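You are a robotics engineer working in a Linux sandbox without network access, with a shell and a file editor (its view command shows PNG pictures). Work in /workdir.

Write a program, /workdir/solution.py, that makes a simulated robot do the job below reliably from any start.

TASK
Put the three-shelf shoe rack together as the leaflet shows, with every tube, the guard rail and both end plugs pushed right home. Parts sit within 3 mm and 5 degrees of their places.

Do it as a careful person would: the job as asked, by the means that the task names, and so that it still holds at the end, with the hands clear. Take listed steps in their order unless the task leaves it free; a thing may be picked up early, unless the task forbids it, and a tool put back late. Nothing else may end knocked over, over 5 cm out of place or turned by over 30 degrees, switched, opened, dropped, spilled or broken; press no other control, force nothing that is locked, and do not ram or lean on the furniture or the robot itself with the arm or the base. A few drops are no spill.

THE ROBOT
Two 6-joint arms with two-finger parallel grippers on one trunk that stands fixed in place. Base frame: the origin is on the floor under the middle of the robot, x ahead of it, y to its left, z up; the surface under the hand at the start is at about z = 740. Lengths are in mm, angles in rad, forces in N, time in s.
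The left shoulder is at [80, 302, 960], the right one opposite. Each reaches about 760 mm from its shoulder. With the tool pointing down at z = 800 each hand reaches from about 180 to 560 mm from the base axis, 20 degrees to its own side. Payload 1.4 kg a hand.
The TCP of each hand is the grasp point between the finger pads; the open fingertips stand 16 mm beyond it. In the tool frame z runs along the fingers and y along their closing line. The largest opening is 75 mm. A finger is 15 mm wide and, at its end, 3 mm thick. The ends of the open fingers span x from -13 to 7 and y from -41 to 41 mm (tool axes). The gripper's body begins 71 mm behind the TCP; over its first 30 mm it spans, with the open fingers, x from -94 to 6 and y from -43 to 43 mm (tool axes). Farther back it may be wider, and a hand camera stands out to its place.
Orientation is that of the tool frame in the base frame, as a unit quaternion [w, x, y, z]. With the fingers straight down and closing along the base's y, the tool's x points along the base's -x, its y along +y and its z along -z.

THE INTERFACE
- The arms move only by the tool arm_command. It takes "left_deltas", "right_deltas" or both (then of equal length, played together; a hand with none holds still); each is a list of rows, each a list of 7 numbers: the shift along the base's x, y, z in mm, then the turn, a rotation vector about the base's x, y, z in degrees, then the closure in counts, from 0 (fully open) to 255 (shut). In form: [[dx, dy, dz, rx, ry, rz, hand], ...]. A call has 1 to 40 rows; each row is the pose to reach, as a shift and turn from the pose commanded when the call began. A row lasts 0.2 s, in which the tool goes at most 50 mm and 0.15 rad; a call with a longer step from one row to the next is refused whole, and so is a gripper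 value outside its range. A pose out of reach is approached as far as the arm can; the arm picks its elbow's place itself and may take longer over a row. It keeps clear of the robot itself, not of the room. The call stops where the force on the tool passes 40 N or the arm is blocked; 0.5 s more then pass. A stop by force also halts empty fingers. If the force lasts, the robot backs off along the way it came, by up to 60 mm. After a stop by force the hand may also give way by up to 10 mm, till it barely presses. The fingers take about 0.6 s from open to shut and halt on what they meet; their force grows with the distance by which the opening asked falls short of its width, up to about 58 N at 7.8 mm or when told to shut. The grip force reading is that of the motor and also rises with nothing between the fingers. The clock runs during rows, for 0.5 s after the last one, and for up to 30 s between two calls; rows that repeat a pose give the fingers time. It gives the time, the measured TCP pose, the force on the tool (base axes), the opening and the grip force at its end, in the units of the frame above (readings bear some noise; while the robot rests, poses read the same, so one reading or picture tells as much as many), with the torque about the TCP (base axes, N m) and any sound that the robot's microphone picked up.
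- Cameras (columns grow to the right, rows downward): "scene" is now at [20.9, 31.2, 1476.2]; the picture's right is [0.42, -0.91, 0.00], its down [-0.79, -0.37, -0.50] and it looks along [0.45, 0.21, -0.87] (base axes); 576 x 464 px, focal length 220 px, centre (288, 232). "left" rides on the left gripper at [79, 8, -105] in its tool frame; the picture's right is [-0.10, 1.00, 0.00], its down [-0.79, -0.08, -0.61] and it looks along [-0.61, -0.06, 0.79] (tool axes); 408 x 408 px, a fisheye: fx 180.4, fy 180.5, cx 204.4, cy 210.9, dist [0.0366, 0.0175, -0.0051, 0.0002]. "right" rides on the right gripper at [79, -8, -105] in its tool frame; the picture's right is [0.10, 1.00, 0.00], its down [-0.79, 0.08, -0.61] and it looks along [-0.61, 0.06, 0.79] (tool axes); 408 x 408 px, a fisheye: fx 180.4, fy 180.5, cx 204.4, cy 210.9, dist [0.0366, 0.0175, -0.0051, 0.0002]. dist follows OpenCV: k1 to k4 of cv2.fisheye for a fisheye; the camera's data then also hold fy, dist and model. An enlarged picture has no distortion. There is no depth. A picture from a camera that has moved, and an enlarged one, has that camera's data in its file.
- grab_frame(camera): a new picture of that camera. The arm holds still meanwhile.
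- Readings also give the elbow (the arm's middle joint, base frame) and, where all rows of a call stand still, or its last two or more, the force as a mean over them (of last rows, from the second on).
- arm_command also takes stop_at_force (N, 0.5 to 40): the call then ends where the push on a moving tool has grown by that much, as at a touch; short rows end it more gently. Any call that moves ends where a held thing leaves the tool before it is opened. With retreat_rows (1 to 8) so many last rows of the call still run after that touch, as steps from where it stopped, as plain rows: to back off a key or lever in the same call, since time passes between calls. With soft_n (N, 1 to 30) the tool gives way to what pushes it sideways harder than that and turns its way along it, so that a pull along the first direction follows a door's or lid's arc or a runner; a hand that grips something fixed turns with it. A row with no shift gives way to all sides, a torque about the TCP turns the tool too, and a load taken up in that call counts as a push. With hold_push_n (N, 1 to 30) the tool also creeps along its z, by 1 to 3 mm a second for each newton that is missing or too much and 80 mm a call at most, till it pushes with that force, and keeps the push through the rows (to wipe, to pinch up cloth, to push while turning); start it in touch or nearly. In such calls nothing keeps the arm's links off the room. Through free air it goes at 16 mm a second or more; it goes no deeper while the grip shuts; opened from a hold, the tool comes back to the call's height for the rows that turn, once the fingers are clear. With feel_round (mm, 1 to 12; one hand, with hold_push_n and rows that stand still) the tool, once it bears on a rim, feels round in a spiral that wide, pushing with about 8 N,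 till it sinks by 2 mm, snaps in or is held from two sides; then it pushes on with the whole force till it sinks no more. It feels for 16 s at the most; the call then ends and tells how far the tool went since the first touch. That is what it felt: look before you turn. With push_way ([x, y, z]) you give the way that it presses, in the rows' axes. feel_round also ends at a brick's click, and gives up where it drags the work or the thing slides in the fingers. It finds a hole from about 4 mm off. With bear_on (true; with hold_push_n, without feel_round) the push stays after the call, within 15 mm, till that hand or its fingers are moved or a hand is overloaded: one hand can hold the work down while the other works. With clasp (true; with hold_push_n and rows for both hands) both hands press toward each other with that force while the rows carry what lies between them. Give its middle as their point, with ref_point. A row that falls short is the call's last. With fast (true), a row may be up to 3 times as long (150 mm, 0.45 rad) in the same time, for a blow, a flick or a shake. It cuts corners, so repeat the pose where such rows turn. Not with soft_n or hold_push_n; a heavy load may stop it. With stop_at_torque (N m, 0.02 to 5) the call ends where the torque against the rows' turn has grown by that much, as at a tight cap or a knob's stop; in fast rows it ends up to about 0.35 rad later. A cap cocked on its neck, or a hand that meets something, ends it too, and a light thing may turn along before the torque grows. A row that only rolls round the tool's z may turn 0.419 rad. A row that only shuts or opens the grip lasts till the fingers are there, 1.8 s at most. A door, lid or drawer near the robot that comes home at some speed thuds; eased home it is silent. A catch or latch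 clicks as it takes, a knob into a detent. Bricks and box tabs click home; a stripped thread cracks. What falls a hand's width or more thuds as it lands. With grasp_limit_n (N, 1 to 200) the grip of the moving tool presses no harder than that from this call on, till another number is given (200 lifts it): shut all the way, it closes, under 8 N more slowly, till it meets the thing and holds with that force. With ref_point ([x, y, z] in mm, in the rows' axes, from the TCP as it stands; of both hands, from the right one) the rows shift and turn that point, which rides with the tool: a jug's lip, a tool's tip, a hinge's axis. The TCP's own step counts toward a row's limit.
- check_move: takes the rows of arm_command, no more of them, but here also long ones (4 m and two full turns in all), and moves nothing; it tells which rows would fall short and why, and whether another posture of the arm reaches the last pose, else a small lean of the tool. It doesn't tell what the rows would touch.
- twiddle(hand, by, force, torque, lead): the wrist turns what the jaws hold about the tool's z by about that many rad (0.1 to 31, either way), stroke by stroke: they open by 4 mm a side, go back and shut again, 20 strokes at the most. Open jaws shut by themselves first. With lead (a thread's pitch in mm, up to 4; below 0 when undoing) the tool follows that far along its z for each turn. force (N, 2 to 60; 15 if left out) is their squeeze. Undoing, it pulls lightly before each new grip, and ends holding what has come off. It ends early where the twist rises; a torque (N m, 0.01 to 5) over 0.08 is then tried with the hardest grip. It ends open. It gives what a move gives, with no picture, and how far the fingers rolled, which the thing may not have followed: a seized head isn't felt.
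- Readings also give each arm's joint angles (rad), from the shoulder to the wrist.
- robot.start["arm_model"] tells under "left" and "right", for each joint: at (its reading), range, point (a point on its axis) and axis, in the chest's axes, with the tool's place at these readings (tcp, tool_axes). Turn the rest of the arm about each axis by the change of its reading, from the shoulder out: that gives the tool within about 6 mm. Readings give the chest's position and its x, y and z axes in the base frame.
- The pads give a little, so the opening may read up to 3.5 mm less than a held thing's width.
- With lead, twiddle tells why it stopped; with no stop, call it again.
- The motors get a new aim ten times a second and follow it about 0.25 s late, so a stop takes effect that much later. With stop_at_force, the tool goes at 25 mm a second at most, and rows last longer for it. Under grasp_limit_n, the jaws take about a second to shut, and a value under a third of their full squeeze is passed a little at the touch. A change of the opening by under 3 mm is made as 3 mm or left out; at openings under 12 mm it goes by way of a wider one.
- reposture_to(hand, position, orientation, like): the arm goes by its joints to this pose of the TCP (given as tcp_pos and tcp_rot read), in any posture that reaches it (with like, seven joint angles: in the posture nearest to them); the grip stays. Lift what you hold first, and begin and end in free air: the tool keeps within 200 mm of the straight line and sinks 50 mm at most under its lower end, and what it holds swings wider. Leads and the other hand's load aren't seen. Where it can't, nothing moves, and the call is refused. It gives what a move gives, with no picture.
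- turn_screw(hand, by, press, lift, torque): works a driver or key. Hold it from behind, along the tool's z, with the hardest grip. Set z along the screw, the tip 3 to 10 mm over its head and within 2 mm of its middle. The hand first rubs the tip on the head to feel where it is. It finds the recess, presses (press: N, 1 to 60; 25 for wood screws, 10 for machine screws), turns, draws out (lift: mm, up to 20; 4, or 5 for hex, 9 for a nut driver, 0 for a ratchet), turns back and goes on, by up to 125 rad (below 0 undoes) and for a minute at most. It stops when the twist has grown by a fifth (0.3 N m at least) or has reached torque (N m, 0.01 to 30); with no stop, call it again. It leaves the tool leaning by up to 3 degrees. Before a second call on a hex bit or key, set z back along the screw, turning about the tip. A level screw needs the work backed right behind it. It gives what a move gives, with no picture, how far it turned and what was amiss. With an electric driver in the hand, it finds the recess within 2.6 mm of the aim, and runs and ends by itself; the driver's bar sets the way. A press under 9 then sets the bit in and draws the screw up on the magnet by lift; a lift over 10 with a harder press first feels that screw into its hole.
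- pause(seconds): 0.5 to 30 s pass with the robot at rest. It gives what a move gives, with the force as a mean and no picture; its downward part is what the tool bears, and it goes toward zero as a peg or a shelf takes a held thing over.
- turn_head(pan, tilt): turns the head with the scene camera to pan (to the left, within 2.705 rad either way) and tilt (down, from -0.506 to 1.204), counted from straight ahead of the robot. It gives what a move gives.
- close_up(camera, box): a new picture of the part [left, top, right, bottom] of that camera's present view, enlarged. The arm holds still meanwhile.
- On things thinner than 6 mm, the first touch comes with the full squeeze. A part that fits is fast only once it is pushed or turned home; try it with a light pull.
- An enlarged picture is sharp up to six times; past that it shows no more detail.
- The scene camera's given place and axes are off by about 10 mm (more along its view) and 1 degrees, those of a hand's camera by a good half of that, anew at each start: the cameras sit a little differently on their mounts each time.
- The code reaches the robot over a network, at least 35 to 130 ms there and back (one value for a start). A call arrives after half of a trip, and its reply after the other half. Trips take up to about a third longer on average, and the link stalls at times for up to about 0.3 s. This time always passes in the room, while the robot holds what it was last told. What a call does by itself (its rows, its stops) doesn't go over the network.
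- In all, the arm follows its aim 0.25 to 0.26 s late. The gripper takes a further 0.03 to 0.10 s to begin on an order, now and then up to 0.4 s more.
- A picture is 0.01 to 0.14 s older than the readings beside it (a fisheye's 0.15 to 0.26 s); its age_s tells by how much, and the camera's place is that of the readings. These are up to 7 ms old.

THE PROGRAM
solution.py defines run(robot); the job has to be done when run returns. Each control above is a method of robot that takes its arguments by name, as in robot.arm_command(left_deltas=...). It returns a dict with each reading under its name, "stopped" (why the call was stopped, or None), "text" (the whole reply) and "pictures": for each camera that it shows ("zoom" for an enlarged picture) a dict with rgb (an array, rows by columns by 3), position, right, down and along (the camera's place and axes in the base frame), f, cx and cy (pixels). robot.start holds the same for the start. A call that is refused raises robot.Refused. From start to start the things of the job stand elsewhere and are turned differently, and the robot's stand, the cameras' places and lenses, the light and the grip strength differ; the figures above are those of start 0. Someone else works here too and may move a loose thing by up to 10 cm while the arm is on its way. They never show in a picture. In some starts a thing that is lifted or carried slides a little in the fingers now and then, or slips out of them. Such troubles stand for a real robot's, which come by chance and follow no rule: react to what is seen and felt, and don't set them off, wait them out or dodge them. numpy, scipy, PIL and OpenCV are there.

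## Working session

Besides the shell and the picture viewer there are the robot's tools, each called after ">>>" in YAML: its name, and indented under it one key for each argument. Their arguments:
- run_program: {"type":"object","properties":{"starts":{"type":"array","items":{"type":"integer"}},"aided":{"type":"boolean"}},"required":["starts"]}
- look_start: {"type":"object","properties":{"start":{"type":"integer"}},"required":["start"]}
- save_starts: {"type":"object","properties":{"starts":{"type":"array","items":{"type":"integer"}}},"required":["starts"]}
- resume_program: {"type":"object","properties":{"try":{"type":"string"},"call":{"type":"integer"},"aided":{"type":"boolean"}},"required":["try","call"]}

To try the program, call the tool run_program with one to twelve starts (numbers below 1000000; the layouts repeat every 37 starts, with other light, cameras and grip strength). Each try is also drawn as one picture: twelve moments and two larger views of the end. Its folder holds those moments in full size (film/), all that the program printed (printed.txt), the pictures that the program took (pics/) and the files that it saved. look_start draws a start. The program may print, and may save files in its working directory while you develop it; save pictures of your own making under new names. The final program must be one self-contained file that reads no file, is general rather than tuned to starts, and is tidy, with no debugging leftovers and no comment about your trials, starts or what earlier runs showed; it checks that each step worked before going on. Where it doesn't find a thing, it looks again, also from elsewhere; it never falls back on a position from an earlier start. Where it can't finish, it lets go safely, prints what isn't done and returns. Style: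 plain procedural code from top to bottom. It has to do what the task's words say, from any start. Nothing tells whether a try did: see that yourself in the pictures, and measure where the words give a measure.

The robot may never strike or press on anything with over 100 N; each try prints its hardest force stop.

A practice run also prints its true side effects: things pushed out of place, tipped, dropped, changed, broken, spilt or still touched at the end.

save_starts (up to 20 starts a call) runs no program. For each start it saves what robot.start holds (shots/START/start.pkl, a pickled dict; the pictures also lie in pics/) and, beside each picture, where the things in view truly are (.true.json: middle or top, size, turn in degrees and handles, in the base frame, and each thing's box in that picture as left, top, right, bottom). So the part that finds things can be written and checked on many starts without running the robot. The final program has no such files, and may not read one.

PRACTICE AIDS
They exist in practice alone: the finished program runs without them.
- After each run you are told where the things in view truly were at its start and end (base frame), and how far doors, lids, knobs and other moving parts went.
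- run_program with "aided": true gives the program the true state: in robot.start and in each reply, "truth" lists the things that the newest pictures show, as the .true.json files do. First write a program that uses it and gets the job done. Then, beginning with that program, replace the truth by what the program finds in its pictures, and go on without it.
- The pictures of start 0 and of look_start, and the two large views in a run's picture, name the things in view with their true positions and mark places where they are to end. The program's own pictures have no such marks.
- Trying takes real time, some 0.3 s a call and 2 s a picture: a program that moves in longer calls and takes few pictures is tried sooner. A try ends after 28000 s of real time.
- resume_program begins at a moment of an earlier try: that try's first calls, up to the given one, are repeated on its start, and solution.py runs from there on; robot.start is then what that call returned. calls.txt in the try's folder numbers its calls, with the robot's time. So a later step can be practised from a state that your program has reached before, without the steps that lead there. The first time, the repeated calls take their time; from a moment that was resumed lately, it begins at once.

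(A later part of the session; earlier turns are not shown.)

```bash
cd /workdir && sed -n 1,620p src/steps.py
```

```text
# ---------------------------------------------------------------- what stands where

PITCH, SOCKET_DEPTH = 167.0, 18.0
TABLE_Z, WALL_Y = 740.0, -460.0


def map_things():
    """Rebuild the boxes that the arms keep clear of."""
    S['boxes'] = {}
    block('table', (100, -900, 600), (1400, 1400, TABLE_Z))
    block('pole', (-60, -45, 0), (30, 45, 1600))
    block('room', (-400, -900, 0), (1400, WALL_Y, 1600))
    x0, x1, y0, y1 = S['work']
    block('beyond', (x1, -900, 0), (1400, 1400, 1500))
    block('right of the work', (x0, -900, 0), (1400, y0, 865))
    x0, x1, y0, y1 = S['board']
    block('board', (x0 + 42, y0, 0), (x1, y1 - 6, BOARD_Z + 27))
    for kind in ('loose', 'rack'):
        for k, T in enumerate(S[kind]):
            box((kind, k), T @ shift(z=-19), (HALF_LENGTH + 8, HALF_WIDTH + 8, 19))
    for k, T in enumerate(S['tubes']):
        box(('tube', k), T @ shift(z=-TUBE_LENGTH / 2), (5, 5, TUBE_LENGTH / 2))
    for k, T in enumerate(S['panels']):
        box(('panel', k), T @ shift(z=-PANEL_HEIGHT / 2), (HALF_WIDTH + 8, 8, PANEL_HEIGHT / 2))
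    for T in (S['rail'], S['guard']):
        if T is not None:
            box('rail', T @ shift(z=-35), (HALF_LENGTH + 15, 5, 40))
    for level, k in S['posts']:
        box(('post', level, k), post_top(level, k) @ shift(z=-TUBE_LENGTH / 2), (5, 5, TUBE_LENGTH / 2))
    for level, end in S['walls']:
        box(('wall', level, end), S['rack'][level] @ shift(end * HALF_LENGTH, 0, PANEL_HEIGHT / 2), (8, HALF_WIDTH + 8, PANEL_HEIGHT / 2))


def named(kind):
    return [name for name in S['boxes'] if name[0] == kind]


def socket(level, k):
    return put(S['rack'][level], SOCKETS[k])


def ends_from_right(level):
    return sorted((-1, 1), key=lambda end: end * S['rack'][level][1, 0])


def end_sockets(level, end):
    """The near and the far socket at one end of a shelf."""
    return sorted((k for k in range(4) if SOCKETS[k, 0] * end > 0), key=lambda k: socket(level, k)[0])


def post_top(level, k):
    return shift(*socket(level, k) + (TUBE_LENGTH - SOCKET_DEPTH) * UP)


def radial(hand, heading, radius, z, pitch, yaw=0.0, roll=0.0):
    """Tool pose given round the arm's foot."""
    a = np.radians(heading)
    p = np.r_[S[hand]['point'][0][:2] + radius * np.array([np.cos(a), np.sin(a)]), z]
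    return tool(p, heading + yaw, pitch, roll)


def park(hand):
    """Take a hand out of the scene camera's way. What it holds stays as upright as it is."""
    heading, arm = 80 if hand == 'left' else 0, S[hand]
    target = radial(hand, heading, 270, 1060, 55) if hand == 'left' else radial(hand, heading, 150, 1120, 35)
    if arm['held']:
        R = turn([0, 0, np.radians(heading) - np.arctan2(*where(hand)[1::-1, 2])]) @ where(hand)[:3, :3]
        options = [(0, rigid(R, radial(hand, heading, radius, z, 0)[:3, 3])) for radius in (270, 360, 450) for z in (1060, 1140)]
        target = easiest(options, lambda G, least: ease(hand, [G], arm['gap'], arm['held'], least=least))[0]
    if np.abs(reach(hand, target) - arm['q']).max() > 0.05:
        travel(hand, target)


def board_pictures():
    park('left')
    x0, x1, y0, y1 = S['board']
    return [close_view('scene', [[x, y + dy, z] for x in (x0, x1) for dy in (-75, 75) for z in (760, 916)], 0)
            for y in np.linspace(y0 + 60, y1 - 60, 4)]


def in_hand(part):
    return sum(bool(S[hand]['held']) and S[hand]['held']['own'][2] is part[2] for hand in ('left', 'right'))


def off_rack(point):
    return (np.abs(put(inv(S['rack'][0]), point)[:2]) > [HALF_LENGTH + 15, HALF_WIDTH + 15]).any()


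def look_at_board():
    """Find the tubes and the panels that are still to be used."""
    pictures = board_pictures()
    S['tubes'] = find_tubes(pictures, 8 - len(S['posts']) - in_hand(TUBE_LOAD), lambda p: off_rack(p) and p[0] < S['board'][1] + 110)
    S['panels'] = find_panels(pictures, 4 - len(S['walls']) - in_hand(PANEL_LOAD))
    return pictures


def misses_at(T):
    """How often a grip has failed at this place."""
    return sum(np.linalg.norm(T[:3, 3] - p) < 12 for p in S['missed'])


def survey_table():
    """Find the shelves and the parts on the board. Says whether all were found."""
    shelves = survey_shelves()
    if shelves is None:
        return False
    right, middle, left = shelves
    S.update(rack=[middle], loose=[left, right], spare=left, posts=[], walls=[], rail=None, guard=None, plugs=[], caps=[], missed=[])
    corners = [put(T, SOCKETS) for T in shelves]
    S['work'] = corners[0][:, 0].min() - 60, np.vstack(corners)[:, 0].max() + 90, corners[0][:, 1].min() - 45, corners[2][:, 1].max()
    S['board'] = corners[1][:, 0].min() - 250, corners[1][:, 0].min() - 25, corners[0][:, 1].max() + 80, corners[2][:, 1].min() - 20
    pictures = look_at_board()
    if len(S['tubes']) < 8 or len(S['panels']) < 4:
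        return False
    points = np.vstack([T[:3, 3] for T in S['tubes']] + [put(T, [side * HALF_WIDTH, 0, 0]) for T in S['panels'] for side in (-1, 1)])
    low, high = points.min(0), points.max(0)
    S['rail'] = find_bar(pictures, (low[0] - 110, low[0]), (low[1] + high[1]) / 2 - 18)
    if S['rail'] is None:
        return False
    S['board'] = S['rail'][0, 3] - 15, high[0] + 10, low[1] - 25, high[1] + 15
    map_things()
    return True


def learn_arms():
    """Show each hand's camera the shelves from several postures."""
    middle, left, right = [T @ PRINT_FACE for T in S['rack'] + S['loose']]
    ahead = 0.4 * (middle[0, 3] - 595)
    views = dict(
        left=[(50, 380, 1030, 70, 0, 0, [left, middle]), (35, 520, 1020, 45, 25, -25, [left, middle]),
              (20, 400, 1050, 70, -40, 25, [middle, left]), (0, 520, 1010, 35, 0, 0, [middle, left]),
              (-10, 330, 1030, 60, 35, 30, [middle, left]), (-25, 520, 1000, 50, -30, -30, [right, middle]),
              (-45, 380, 1020, 72, 25, 0, [right, middle]), (-10, 400, 1060, 45, 0, -45, [middle, right])],
        right=[(25, 380, 1030, 70, 0, 0, [right, middle]), (35, 520, 1030, 45, 25, -25, [middle, right]),
               (45, 400, 1040, 70, -40, 25, [right, middle]), (15, 450, 1010, 45, 40, 30, [right, middle]),
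               (30, 300, 1000, 50, 0, -35, [right, middle])])
    for hand in ('right', 'left'):
        for k, (heading, radius, z, pitch, yaw, roll, faces) in enumerate(views[hand]):
            travel(hand, radial(hand, heading, radius + ahead, z, pitch, yaw, roll))
            locate_hand(hand, faces, rough=k < 4)
        park(hand)
    for hand in ('left', 'right'):  # DEV
        x, sd = S[hand]['x'], np.sqrt(np.diag(S[hand]['cov']))  # DEV
        note(hand, 'off', np.degrees(x[OFFSET]), 'mount', x[MOUNT][:3], np.degrees(x[MOUNT][3:]), 'foot', x[FOOT][:3], np.degrees(x[FOOT][3:]))  # DEV


def get_ready():
    """Find all parts, turning the head anew if need be, and learn where the hands truly are."""
    block('not yet seen', (120, -900, 0), (1400, 1400, 920))
    block('room', (-400, -900, 0), (1400, WALL_Y, 1600))
    for hand in ('right', 'left'):
        park(hand)
    for pan, tilt in ((0.42, 0.9), (0.47, 0.95), (0.36, 0.86), (0.52, 0.88), (0.3, 0.97)):
        call('turn_head', pan=pan, tilt=tilt)
        S['scene'] = camera_pose(whole_view('scene'))
        if survey_table():
            return learn_arms()
    raise Failed('not all parts are to be seen')


# ---------------------------------------------------------------- gripping

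def grip(hand, T, G, start, opening, width, check):
    """Go from the tool pose `start` straight to G, on the part at T, and shut the fingers on that width."""
    S['missed'].append(T[:3, 3])
    fingers(hand, opening, 2)
    travel(hand, start)
    if not check():
        raise Failed('a part is no longer where it was')
    settle(hand, start, within=(1.2, 3))
    line(hand, G, 10, touch=True)
    if np.linalg.norm(where(hand)[:3, 3] - G[:3, 3]) < 7:
        settle(hand, G, within=(1.0, 1.2), tries=2)
        if width[0] < fingers(hand, 0) < width[1]:
            return S['missed'].pop()
    note('grip failed', S[hand]['gap'], where(hand)[:3, 3] - G[:3, 3])  # DEV
    fingers(hand, opening)
    line(hand, start, 15)
    raise Failed('the fingers do not get hold of a part')


def let_go(hand, opening):
    S[hand]['held'] = None
    fingers(hand, opening)


def put_down(hand):
    """Leave what the hand holds at a place where it rests safely."""
    arm = S[hand]
    T, _ = easiest([(0, T) for T in arm['held']['rests']],
                   lambda T, least: ease(hand, [tool_for(hand, T), tool_for(hand, shift(z=45) @ T)], 26, least=least))
    travel(hand, tool_for(hand, shift(z=45) @ T), 22)
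    settle(hand, tool_for(hand, shift(z=32) @ T))
    line(hand, tool_for(hand, T), 4, touch=True)
    let_go(hand, 28)
    back_off(hand)


FINGER_CORNER = np.array([7.0, 0, 16])


def corner_at(point, heading, pitch):
    """Tool pose with the fingers' lowest corner at a point."""
    return tool(point, heading, pitch) @ shift(*-FINGER_CORNER)


def press_on(point, force):
    """Push down on a point of the rack with the left hand's shut fingers."""
    options = [(abs(pitch - 50) / 300 + abs(yaw) / 300, corner_at(point, bearing('left', point) + yaw, pitch))
               for pitch in range(10, 81, 10) for yaw in range(-48, 49, 16)]
    G, _ = easiest(options, lambda G, least: ease('left', [G, shift(z=20) @ G], 0, skip=[*named('rack'), *named('post'), *named('wall'), 'rail'], least=least), -0.3)
    if G is None:
        raise Failed('a place to press on is out of reach')
    fingers('left', 0)
    travel('left', shift(z=20) @ G)
    line('left', shift(z=-3) @ G, 4, touch=True)
    press('left', -force * UP, FINGER_CORNER)
    rise('left', 30, 10)


def meeting_place(giving, taking, approach, part, opening, least):
    """Pose of a part at which the right hand can offer it and the left one take it, coming from `approach`, and its worth."""
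    held = load(inv(giving), *part)

    def rate(T, least):
        worth = ease('right', [T @ giving, T @ giving @ shift(z=-40)], opening, held, ['other arm'], least, NOTHING)
        if worth > least:
            other = balls('right', joints_for('right', T @ giving, 2)[0], opening, None)
            worth = min(worth, ease('left', [T @ taking, T @ approach], opening, least=least, other=other))
        return worth

    heading = np.arctan2(taking[1, 2], taking[0, 2])
    options = [(abs(yaw + 10) / 300 + abs(y) / 1500 + abs(z - 1000) / 1500 + abs(x - 320) / 1500,
                flat(x, y, z, np.radians(yaw) - heading) @ shift(*-taking[:3, 3]))
               for x in range(240, 441, 20) for y in range(-60, 101, 20) for z in (920, 940, 980, 1020, 1060) for yaw in (-55, -40, -25, -10, -3, 5, 20)]
    return easiest(options, rate, least)


def plan_hand_over(givings, takings, part, opening):
    """The best of some grips of the right hand and of the left one (each with its approach), and where they meet."""
    best, least = None, -0.2
    for giving, (taking, approach) in itertools.product(givings, takings):
        meeting, least = meeting_place(giving, taking, approach, part, opening, least)
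        if meeting is not None:
            best = giving, (meeting, taking, approach)
    if best is None:
        raise Failed('the hands find no place to meet')
    note('meeting', best[0][:3, 3], best[1][1][:3, 3], (best[1][0] @ best[1][1])[:3, 3], np.degrees(yaw_of(best[1][0])), least)  # DEV
    return best


def hand_over(meeting, taking, approach, opening, width, see, rest):
    """Pass what the right hand holds to the left one, which comes from `approach` and grips at `taking` (in the part's frame)."""
    travel('right', tool_for('right', meeting), 22)
    fingers('left', opening, 2)
    for _ in range(3):
        see('right')
        T = held_at('right')
        travel('left', T @ approach)
        settle('left', T @ approach, within=(1.2, 2))
        line('left', T @ taking, 8, touch=True)
        e = settle('left', T @ taking, within=(1.0, 1.2), tries=2)
        note('taking', e)  # DEV
        if width[0] < fingers('left', 0) < width[1]:
            spare = S['spare'][:2, 3]
            take_up('left', T, S['right']['held']['own'], [flat(*spare, TABLE_Z, yaw) @ rest for yaw in np.radians(range(0, 360, 15))])
            let_go('right', opening)
            back_off('right', 40, 12)
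            return park('right')
        fingers('left', opening)
        line('left', T @ approach, 12)
        park('left')
    raise Failed('the left hand does not get hold of the part')


# ---------------------------------------------------------------- the base shelf

SHELF_LOAD = 1.6, np.array([0, 0, -15.0]), np.insert(grid(-201, 201, -103, 103, 33.5, -19).reshape(-1, 3), 3, 19, axis=1)
BAR_WIDTH = (10.0, 16.0)


def bar_grip(end, side, along, pitch):
    """Tool pose on an end bar, in the shelf's frame."""
    return tool([end * HALF_LENGTH, side * along, -7], 90 * side, pitch)


def find_shelf_near(old):
    """Pose of a level shelf that was last seen at `old`."""
    new = see_shelf_on(old, old[2, 3])
    if new is None:
        park('left')
        for guess in search_print(whole_view('scene'), old[2, 3], old)[:1]:
            new = see_shelf_on(guess, old[2, 3], rough=True)
    if new is None:
        raise Failed('a shelf is not to be seen')
    return levelled(new)


def see_rack():
    """Bring the rack's pose up to date from its uppermost shelf. Says how far it has moved."""
    old = S['rack'][-1]
    new = find_shelf_near(old)
    S['rack'] = [new @ inv(old) @ T for T in S['rack']]
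    map_things()
    return np.linalg.norm(put(new, SOCKETS) - put(old, SOCKETS), axis=1).max()


def base_place():
    """Where the base shelf has to lie for the left hand to reach its far sockets, or None if it does."""
    T, foot = S['rack'][0], S['left']['point'][0] + S['left']['x'][FOOT][:3]
    far = np.linalg.norm((put(T, SOCKETS) - foot)[:, :2], axis=1).max()
    beside = max([put(L, SOCKETS)[:, 1].max() for L in S['loose'] if L[1, 3] < T[1, 3]], default=-1e3)
    y = max(foot[1], beside + HALF_LENGTH + 30)
    x = max(S['board'][1] + HALF_WIDTH + 28, min(T[0, 3], foot[0] + 500))
    place = flat(x, y, RIM_Z, np.copysign(np.pi / 2, yaw_of(T)))
    return place if far > max(655, np.linalg.norm((put(place, SOCKETS) - foot)[:, :2], axis=1).max() + 6) else None


def bring_base_near():
    if S['left']['held']:
        let_go('left', 28)
        rise('left', 45, 15)
    for _ in range(4):
        see_rack()
        T, place = S['rack'][0], base_place()
        if place is None:
            return
        aside = shift(y=place[1, 3] - T[1, 3]) @ flat(*T[:3, 3], yaw_of(place))
        grips = [(abs(along) / 500, bar_grip(end, side, along, pitch)) for end in (-1, 1) for side in (-1, 1)
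                 for along in range(-60, 40, 12) for pitch in range(35, 66, 5) if side * T[0, 1] > 0]
        G, worth = easiest(grips, lambda G, least: ease('left', [T @ G, aside @ G, place @ G, shift(z=40) @ T @ G], 28,
                                                        skip=[('rack', 0), 'table'], least=least))
        note('base', twist(T), twist(place), 'grip', twist(G), worth)  # DEV
        if worth < 0:
            raise Failed('no grip on the base shelf is within reach')
        grip('left', T, T @ G, shift(z=40) @ T @ G, 28, BAR_WIDTH, lambda: see_rack() < 3)
        take_up('left', T, SHELF_LOAD)
        for pose in (T, aside, place):
            line('left', tool_for('left', shift(z=6) @ pose), 12)
        S['left']['held']['weight'] = 0
        line('left', tool_for('left', place), 6, touch=True)
        let_go('left', 28)
        S['rack'] = [place]
        map_things()
        rise('left', 45, 15)
    raise Failed('the base shelf does not come within reach')


# ---------------------------------------------------------------- the tubes

TUBE_LOAD = 0.2, np.array([0, 0, -80.0]), np.insert(np.linspace([0, 0, -5], [0, 0, -160], 12), 3, 6, axis=1)
TUBE_TIP = np.array([0, 0, -TUBE_LENGTH])
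TUBE_WIDTH = (7.0, 10.5)


def beside_socket(level, k):
    """Shift from a seated part to a place outside the socket, where the cameras see both its tip and the rim."""
    return shift(*np.sign(SOCKETS[k, 0]) * 20 * S['rack'][level][:3, 0] + (SOCKET_DEPTH + 12) * UP)


def tube_seating(level, k, depth, pitch, least=-9.0):
    """Best tool pose that seats a tube, held `depth` under its top at this pitch, in socket k, and its worth."""
    mouth, top = socket(level, k), post_top(level, k)[:3, 3]
    out, view = bearing('left', mouth), np.degrees(np.arctan2(*(mouth - S['scene'][:3, 3])[1::-1]))

    def rate(G, least):
        hover = beside_socket(level, k) @ G
        sight = 0.6 + 0.4 * max(-1.2, in_sight('left', hover, mouth, [('rack', level), 'board']))
        return min(ease('left', [hover, G, G @ shift(z=-45)], 24, least=least), 1) * sight if sight > least else -9

    return easiest([(abs(yaw) / 300 + max(0, 30 - abs(out + yaw - view)) / 60, tool(top - depth * UP, out + yaw, pitch))
                    for yaw in (0, -12, 12, -24, 24, -40, 40, 55)], rate, least)


def plan_tube(level, k):
    """Which tube to take for socket k, with what tool pose, and how far under its top."""
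    order = [(T[0, 3] if level else -T[1, 3]) for T in S['tubes']]
    plans = {}

    def rate_pick(option, least):
        n, G, depth = option
        return ease('left', [G, shift(z=depth + 24) @ G, shift(z=TUBE_LENGTH + 20) @ G], 24, skip=[('tube', n)], least=least)

    def rate(option, least):
        depth, pitch = option
        place, placing = tube_seating(level, k, depth, pitch, least)
        if place is None:
            return -9
        picks = [(abs(yaw) / 400 + (order[n] - min(order)) / 250 + 0.3 * misses_at(T),
                  (n, tool(T[:3, 3] - depth * UP, bearing('left', T[:3, 3]) + yaw, pitch), depth))
                 for n, T in enumerate(S['tubes']) for yaw in (0, -15, 15, -30, 30, -45, 45, -60, 60)]
        plans[option], picking = easiest(picks, rate_pick, least)
        return min(placing, picking) if plans[option] else -9

    best, worth = easiest([(abs(pitch - 50) / 300 + (depth - 32) / 300, (depth, pitch)) for depth in (32, 45, 53, 60, 70)
                           for pitch in range(5, 70, 5)], rate, -0.8)
    note('plan tube', level, k, best, worth)  # DEV
    if best is None:
        raise Failed('no tube is found that can be brought to a socket')
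    return plans[best]


def rod_is_there(T, radius, skip):
    """Check a standing tube or sleeve (its top at T) with the hand's camera, and let the arm learn from it."""
    picture = close_view('left', put(T, [[0, 0, 6], [0, 0, -55]]), 14)
    for doubt in (1.5, 3.5):
        belief = dict(T=T, cov=spread(doubt, [1.5, 1.5, 0.01]))
        if see_sides(belief, picture, [0, 0, -6], [0, 0, -60], radius, skip):
            if see_end(belief, picture, np.zeros(3), UP, radius, skip) and np.linalg.norm(belief['T'][:3, 3] - T[:3, 3]) < 3:
                learn_point('left', picture, T[:3, 3], belief['T'][:3, 3])
            told('there', belief, T)  # DEV
            return True
    told('there', belief, T)  # DEV
    return False


def see_tube_over(level, k):
    """Measure the held tube against a socket, with the hand's camera and the scene camera."""
    T, mouth, skip = held_at('left'), socket(level, k), [('rack', level)]
    near = close_view('left', [mouth - 3 * UP, put(T, [0, 0, -115])], 14)
    far = close_view('scene', [mouth, put(T, [0, 0, -60])], 22)
    sight_mouth('left', near, mouth, SOCKET_MOUTH)
    beliefs = []
    for slid in (1, 2.5):
        belief = held_belief('left', slid * np.array([3, 2, 3]), [0.7, 2 * slid, 0.7])
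        T = belief['T']  # DEV
        seen = [see_sides(belief, near, [0, 0, -155], [0, 0, -112], TUBE_RADIUS, skip),
                see_end(belief, near, TUBE_TIP, -UP, TUBE_RADIUS, skip, plain=True)]
        add_arm_doubt(belief, 'left')
        seen += [see_sides(belief, far, [0, 0, -155], [0, 0, -60], TUBE_RADIUS, skip),
                 see_end(belief, far, TUBE_TIP, -UP, TUBE_RADIUS, skip, plain=True)]
        told('tube', belief, T, TUBE_TIP)  # DEV
        beliefs.append((sum(seen), belief))
        if seen[0] and seen[2] and (seen[1] or seen[3]):
            break
    seen_held('left', max(beliefs, key=lambda b: b[0])[1]['T'])
    held_truth('tube', [0, 0, -82.5])  # DEV


def upright_at(T, point, own=(0, 0, 0)):
    """The pose T, stood upright by the least turn and moved so that its own point lies at `point`."""
    T = rigid(turn(np.cross(T[:3, 2], UP)) @ T[:3, :3])
    return shift(*point - put(T, own)) @ T


def insert_tube(level, k):
    """Lower the held tube into socket k till it stands on the socket's floor."""
    for offset in ((0, 0), (0, 0), (3.5, 0), (-3.5, 0), (0, 3.5), (0, -3.5)):
        if see_rack() > 8:
            raise Failed('the rack has been moved')
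        see_tube_over(level, k)
        mouth, tip = socket(level, k) + [*offset, 0], put(S['left']['held']['pose'], TUBE_TIP)
        at_mouth = tool_for('left', upright_at(held_at('left'), mouth, TUBE_TIP))
        line('left', shift(z=9) @ at_mouth, 6)
        e = settle('left', shift(z=6) @ at_mouth, tip)
        line('left', shift(z=-14) @ at_mouth, 3.5, touch=True)
        depth = mouth[2] - put(where('left'), tip)[2]
        note('insert', e, put(where('left'), tip) - mouth)  # DEV
        if depth > 6:
            line('left', shift(z=-SOCKET_DEPTH - 7) @ at_mouth, 5, touch=True)
            depth = mouth[2] - put(where('left'), tip)[2]
            note('  deeper', put(where('left'), tip) - mouth)  # DEV
            if abs(depth - SOCKET_DEPTH) < 5:
                return
        line('left', shift(z=12) @ at_mouth, 8)
        line('left', beside_socket(level, k) @ shift(z=-SOCKET_DEPTH) @ at_mouth, 8)
    raise Failed('a tube does not go into its socket')


def take_tube(level, k):
    n, G, depth = plan_tube(level, k)
    T = S['tubes'][n]
    grip('left', T, G, shift(z=depth + 24) @ G, 24, TUBE_WIDTH, lambda: rod_is_there(T, TUBE_RADIUS, [('tube', n)]))
    del S['tubes'][n]
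    take_up('left', T, TUBE_LOAD)
    line('left', shift(z=35) @ where('left'), 12)
    line('left', shift(z=TUBE_LENGTH + 20) @ G, 30)


def place_tube(level, k):
    if not S['left']['held']:
        take_tube(level, k)
    G = inv(S['left']['held']['pose'])
    place, _ = tube_seating(level, k, -G[2, 3], np.degrees(np.arcsin(-G[2, 2])))
    travel('left', beside_socket(level, k) @ place)
    insert_tube(level, k)
    line('left', shift(z=0.5) @ where('left'), 5, touch=True)
    let_go('left', 24)
    S['posts'].append((level, k))
    map_things()
    back_off('left')


def see_post(level, k):
    """Where the top of the tube in socket k is, if that shows, and whether its shaft shows."""
    T, skip = post_top(level, k), [('post', level, k), *named('wall')]
    picture = close_view('scene', put(T, [[0, 0, 0], [0, 0, -60]]), 20)
    belief = dict(T=T, cov=spread([2, 2, 0.05], 0.3))
    top = belief['T'][:3, 3] if see_mouth(belief, picture, np.zeros(3), TUBE_MOUTH, skip) else None
    shaft = see_sides(belief, picture, [0, 0, -8], [0, 0, -40], TUBE_RADIUS, skip)
    told('post', belief, T)  # DEV
    return top, shaft


def count_posts(level):
    """Bring up to date which sockets of a shelf hold a tube."""
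    for k in range(4):
        top, shaft = see_post(level, k)
        if top is not None and shaft and (level, k) not in S['posts']:
            S['posts'].append((level, k))
        if top is None and not shaft and (level, k) in S['posts']:
            S['posts'].remove((level, k))
    map_things()


def place_tubes(level):
    for k in [k for end in ends_from_right(level) for k in end_sockets(level, end)[::-1]]:
        if (level, k) not in S['posts']:
            place_tube(level, k)
    park('left')
    see_rack()
    count_posts(level)
    if len(S['posts']) < 4 * level + 4:
        raise Failed('a tube does not stand in its socket')


# ---------------------------------------------------------------- the panels

PANEL_LOAD = 0.6, np.array([0, 0, -60.0]), np.insert(grid(-112, 112, -112, -10, 17).reshape(-1, 3)[:, [0, 2, 1]], 3, 10, axis=1)
NEAR_SLEEVE, FAR_SLEEVE = np.array([-HALF_WIDTH, 0, 0]), np.array([HALF_WIDTH, 0, 0])
SLEEVE_DOWN = np.array([0, 0, -PANEL_HEIGHT])
SLEEVE_WIDTH = (12.0, 17.0)
PANEL_HOVER = 22.0
SLEEVE_APPROACH = shift(z=-42)


def panel_between(near, far):
    """Pose of an upright panel whose sleeves' lower ends are at these points."""
    return flat(*(near + far) / 2 - SLEEVE_DOWN, np.arctan2(*(far - near)[1::-1]))


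def see_standing_panel(n):
    """Exact pose of a panel on the board, which may lean."""
    T, skip = S['panels'][n], named('panel')
    picture = close_view('scene', put(T, [NEAR_SLEEVE, FAR_SLEEVE, NEAR_SLEEVE + SLEEVE_DOWN]), 20)
    belief = dict(T=T, cov=spread([2, 2, 0.5], [4, 0.1, 1]))
    seen = [see_mouth(belief, picture, sleeve, SLEEVE_MOUTH, skip) for sleeve in (NEAR_SLEEVE, FAR_SLEEVE)]
    see_sides(belief, picture, NEAR_SLEEVE - 12 * UP, NEAR_SLEEVE - 100 * UP, SLEEVE_RADIUS, list(S['boxes']))
    told('standing', belief, T)  # DEV
    if not any(seen):
        raise Failed('a panel is no longer where it was')
    return belief['T']


def plan_panel(seat):
    """Which panel to take, and the tool's pose in its frame, for a panel that is to sit at `seat`.
    The outer panels go first: only the inner ones allow the flat grip that the upper level needs."""
    hover = shift(z=TUBE_LENGTH - SOCKET_DEPTH + PANEL_HOVER) @ seat
    rows = [T[0, 3] for T in S['panels']]
    wanted = (min if len(rows) == 3 else max)(rows, default=0)

    def rate(option, least):
        n, G = option
        T = S['panels'][n]
        placing = ease('left', [hover @ G, seat @ G, seat @ G @ shift(z=-45)], 26, skip=named('post'), least=least)
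        return min(placing, ease('left', [T @ G, T @ G @ SLEEVE_APPROACH, shift(z=38) @ T @ G], 22, skip=named('panel'), least=least)) if placing > least else -9

    grips = [(abs(pitch - 45) / 300 + depth / 400 - yaw / 100, tool(NEAR_SLEEVE - depth * UP, yaw, pitch) @ shift(z=yaw / 4))
             for pitch in range(20, 70, 5) for depth in (13, 35, 50, 62) for yaw in (0, -6, -11, -15)]
    best, worth = easiest([(cost + abs(wanted - T[0, 3]) / 80, (n, G)) for n, T in enumerate(S['panels']) for cost, G in grips], rate, -0.5)
    if best is None:
        raise Failed('no panel is found that can be brought to the rack')
    note('plan panel', best[0], np.degrees(np.arcsin(-best[1][2, 2])), np.degrees(np.arctan2(best[1][1, 2], best[1][0, 2])), best[1][:3, 3], worth)  # DEV
    return best


def far_sleeve_shows(T, q):
    """1 if, with the panel at T and the left arm in this posture, the arm hides nothing round the far sleeve from the scene camera."""
    centres, radii = balls('left', q, S['left']['gap'], None)
    sight = np.linspace(S['scene'][:3, 3], put(T, [FAR_SLEEVE - 8 * UP, FAR_SLEEVE + SLEEVE_DOWN]), 60).reshape(-1, 3)
    return min(1, (cdist(sight, centres) - radii).min() / 22)


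def see_held_panel(mouth=None):
    """Measure how the panel lies in the fingers. With `mouth`, measure it against that top of a tube."""
    T, skip = held_at('left'), named('post')
    near_end = put(T, NEAR_SLEEVE + SLEEVE_DOWN)
    close = close_view('left', [near_end if mouth is None else mouth, near_end + 62 * UP], 14)
    whole = close_view('scene', put(T, [NEAR_SLEEVE - 30 * UP, FAR_SLEEVE, NEAR_SLEEVE + SLEEVE_DOWN, FAR_SLEEVE + SLEEVE_DOWN]), 36)
    if mouth is not None:
        sight_mouth('left', close, mouth, TUBE_MOUTH)
    belief = held_belief('left', [2.5, 2, 2.5], [1, 1.5, 1])
    belief['cov'] += carried(spread(0, [0, 0, 3]), shift(HALF_WIDTH))
    T = belief['T']  # DEV
    see_sides(belief, close, NEAR_SLEEVE - 115 * UP, NEAR_SLEEVE - 60 * UP, SLEEVE_RADIUS, skip, 0.5)
    see_end(belief, close, NEAR_SLEEVE + SLEEVE_DOWN, -UP, SLEEVE_RADIUS, skip)
    add_arm_doubt(belief, 'left')
    see_sides(belief, whole, NEAR_SLEEVE - 115 * UP, NEAR_SLEEVE - 12 * UP, SLEEVE_RADIUS, skip, 0.5)
    see_end(belief, whole, NEAR_SLEEVE + SLEEVE_DOWN, -UP, SLEEVE_RADIUS, skip)
    if far_sleeve_shows(T, S['left']['q']) > 0.5:
        see_cloth_edge(belief, whole, FAR_SLEEVE - 115 * UP, FAR_SLEEVE - 8 * UP, SLEEVE_RADIUS)
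    told('panel', belief, T, NEAR_SLEEVE + SLEEVE_DOWN, FAR_SLEEVE + SLEEVE_DOWN)  # DEV
    seen_held('left', belief['T'])
    held_truth('panel', [0, 0, -61])  # DEV


def bring_panel_to(hover):
    """Carry the held panel to `hover`. If the hand would hide its far sleeve there, it is shown to the scene camera on the way."""
    arm = S['left']

    def rate(T, least):
        G = tool_for('left', T)
        return min(ease('left', [G], arm['gap'], arm['held'], least=least), far_sleeve_shows(T, joints_for('left', G, 2)[0]))

    shown, worth = easiest([(abs(angle) / 300 + abs(y) / 1000 + x / 1000, shift(-x, y) @ about(put(hover, NEAR_SLEEVE), np.radians(angle) * UP) @ hover)
                            for angle in range(-45, 16, 15) for x in (0, 40) for y in range(0, 321, 80)], rate)
    note('show panel', twist(inv(hover) @ shown), worth)  # DEV
    if far_sleeve_shows(hover, reach('left', tool_for('left', hover))) < 0.7 and worth > 0:
```

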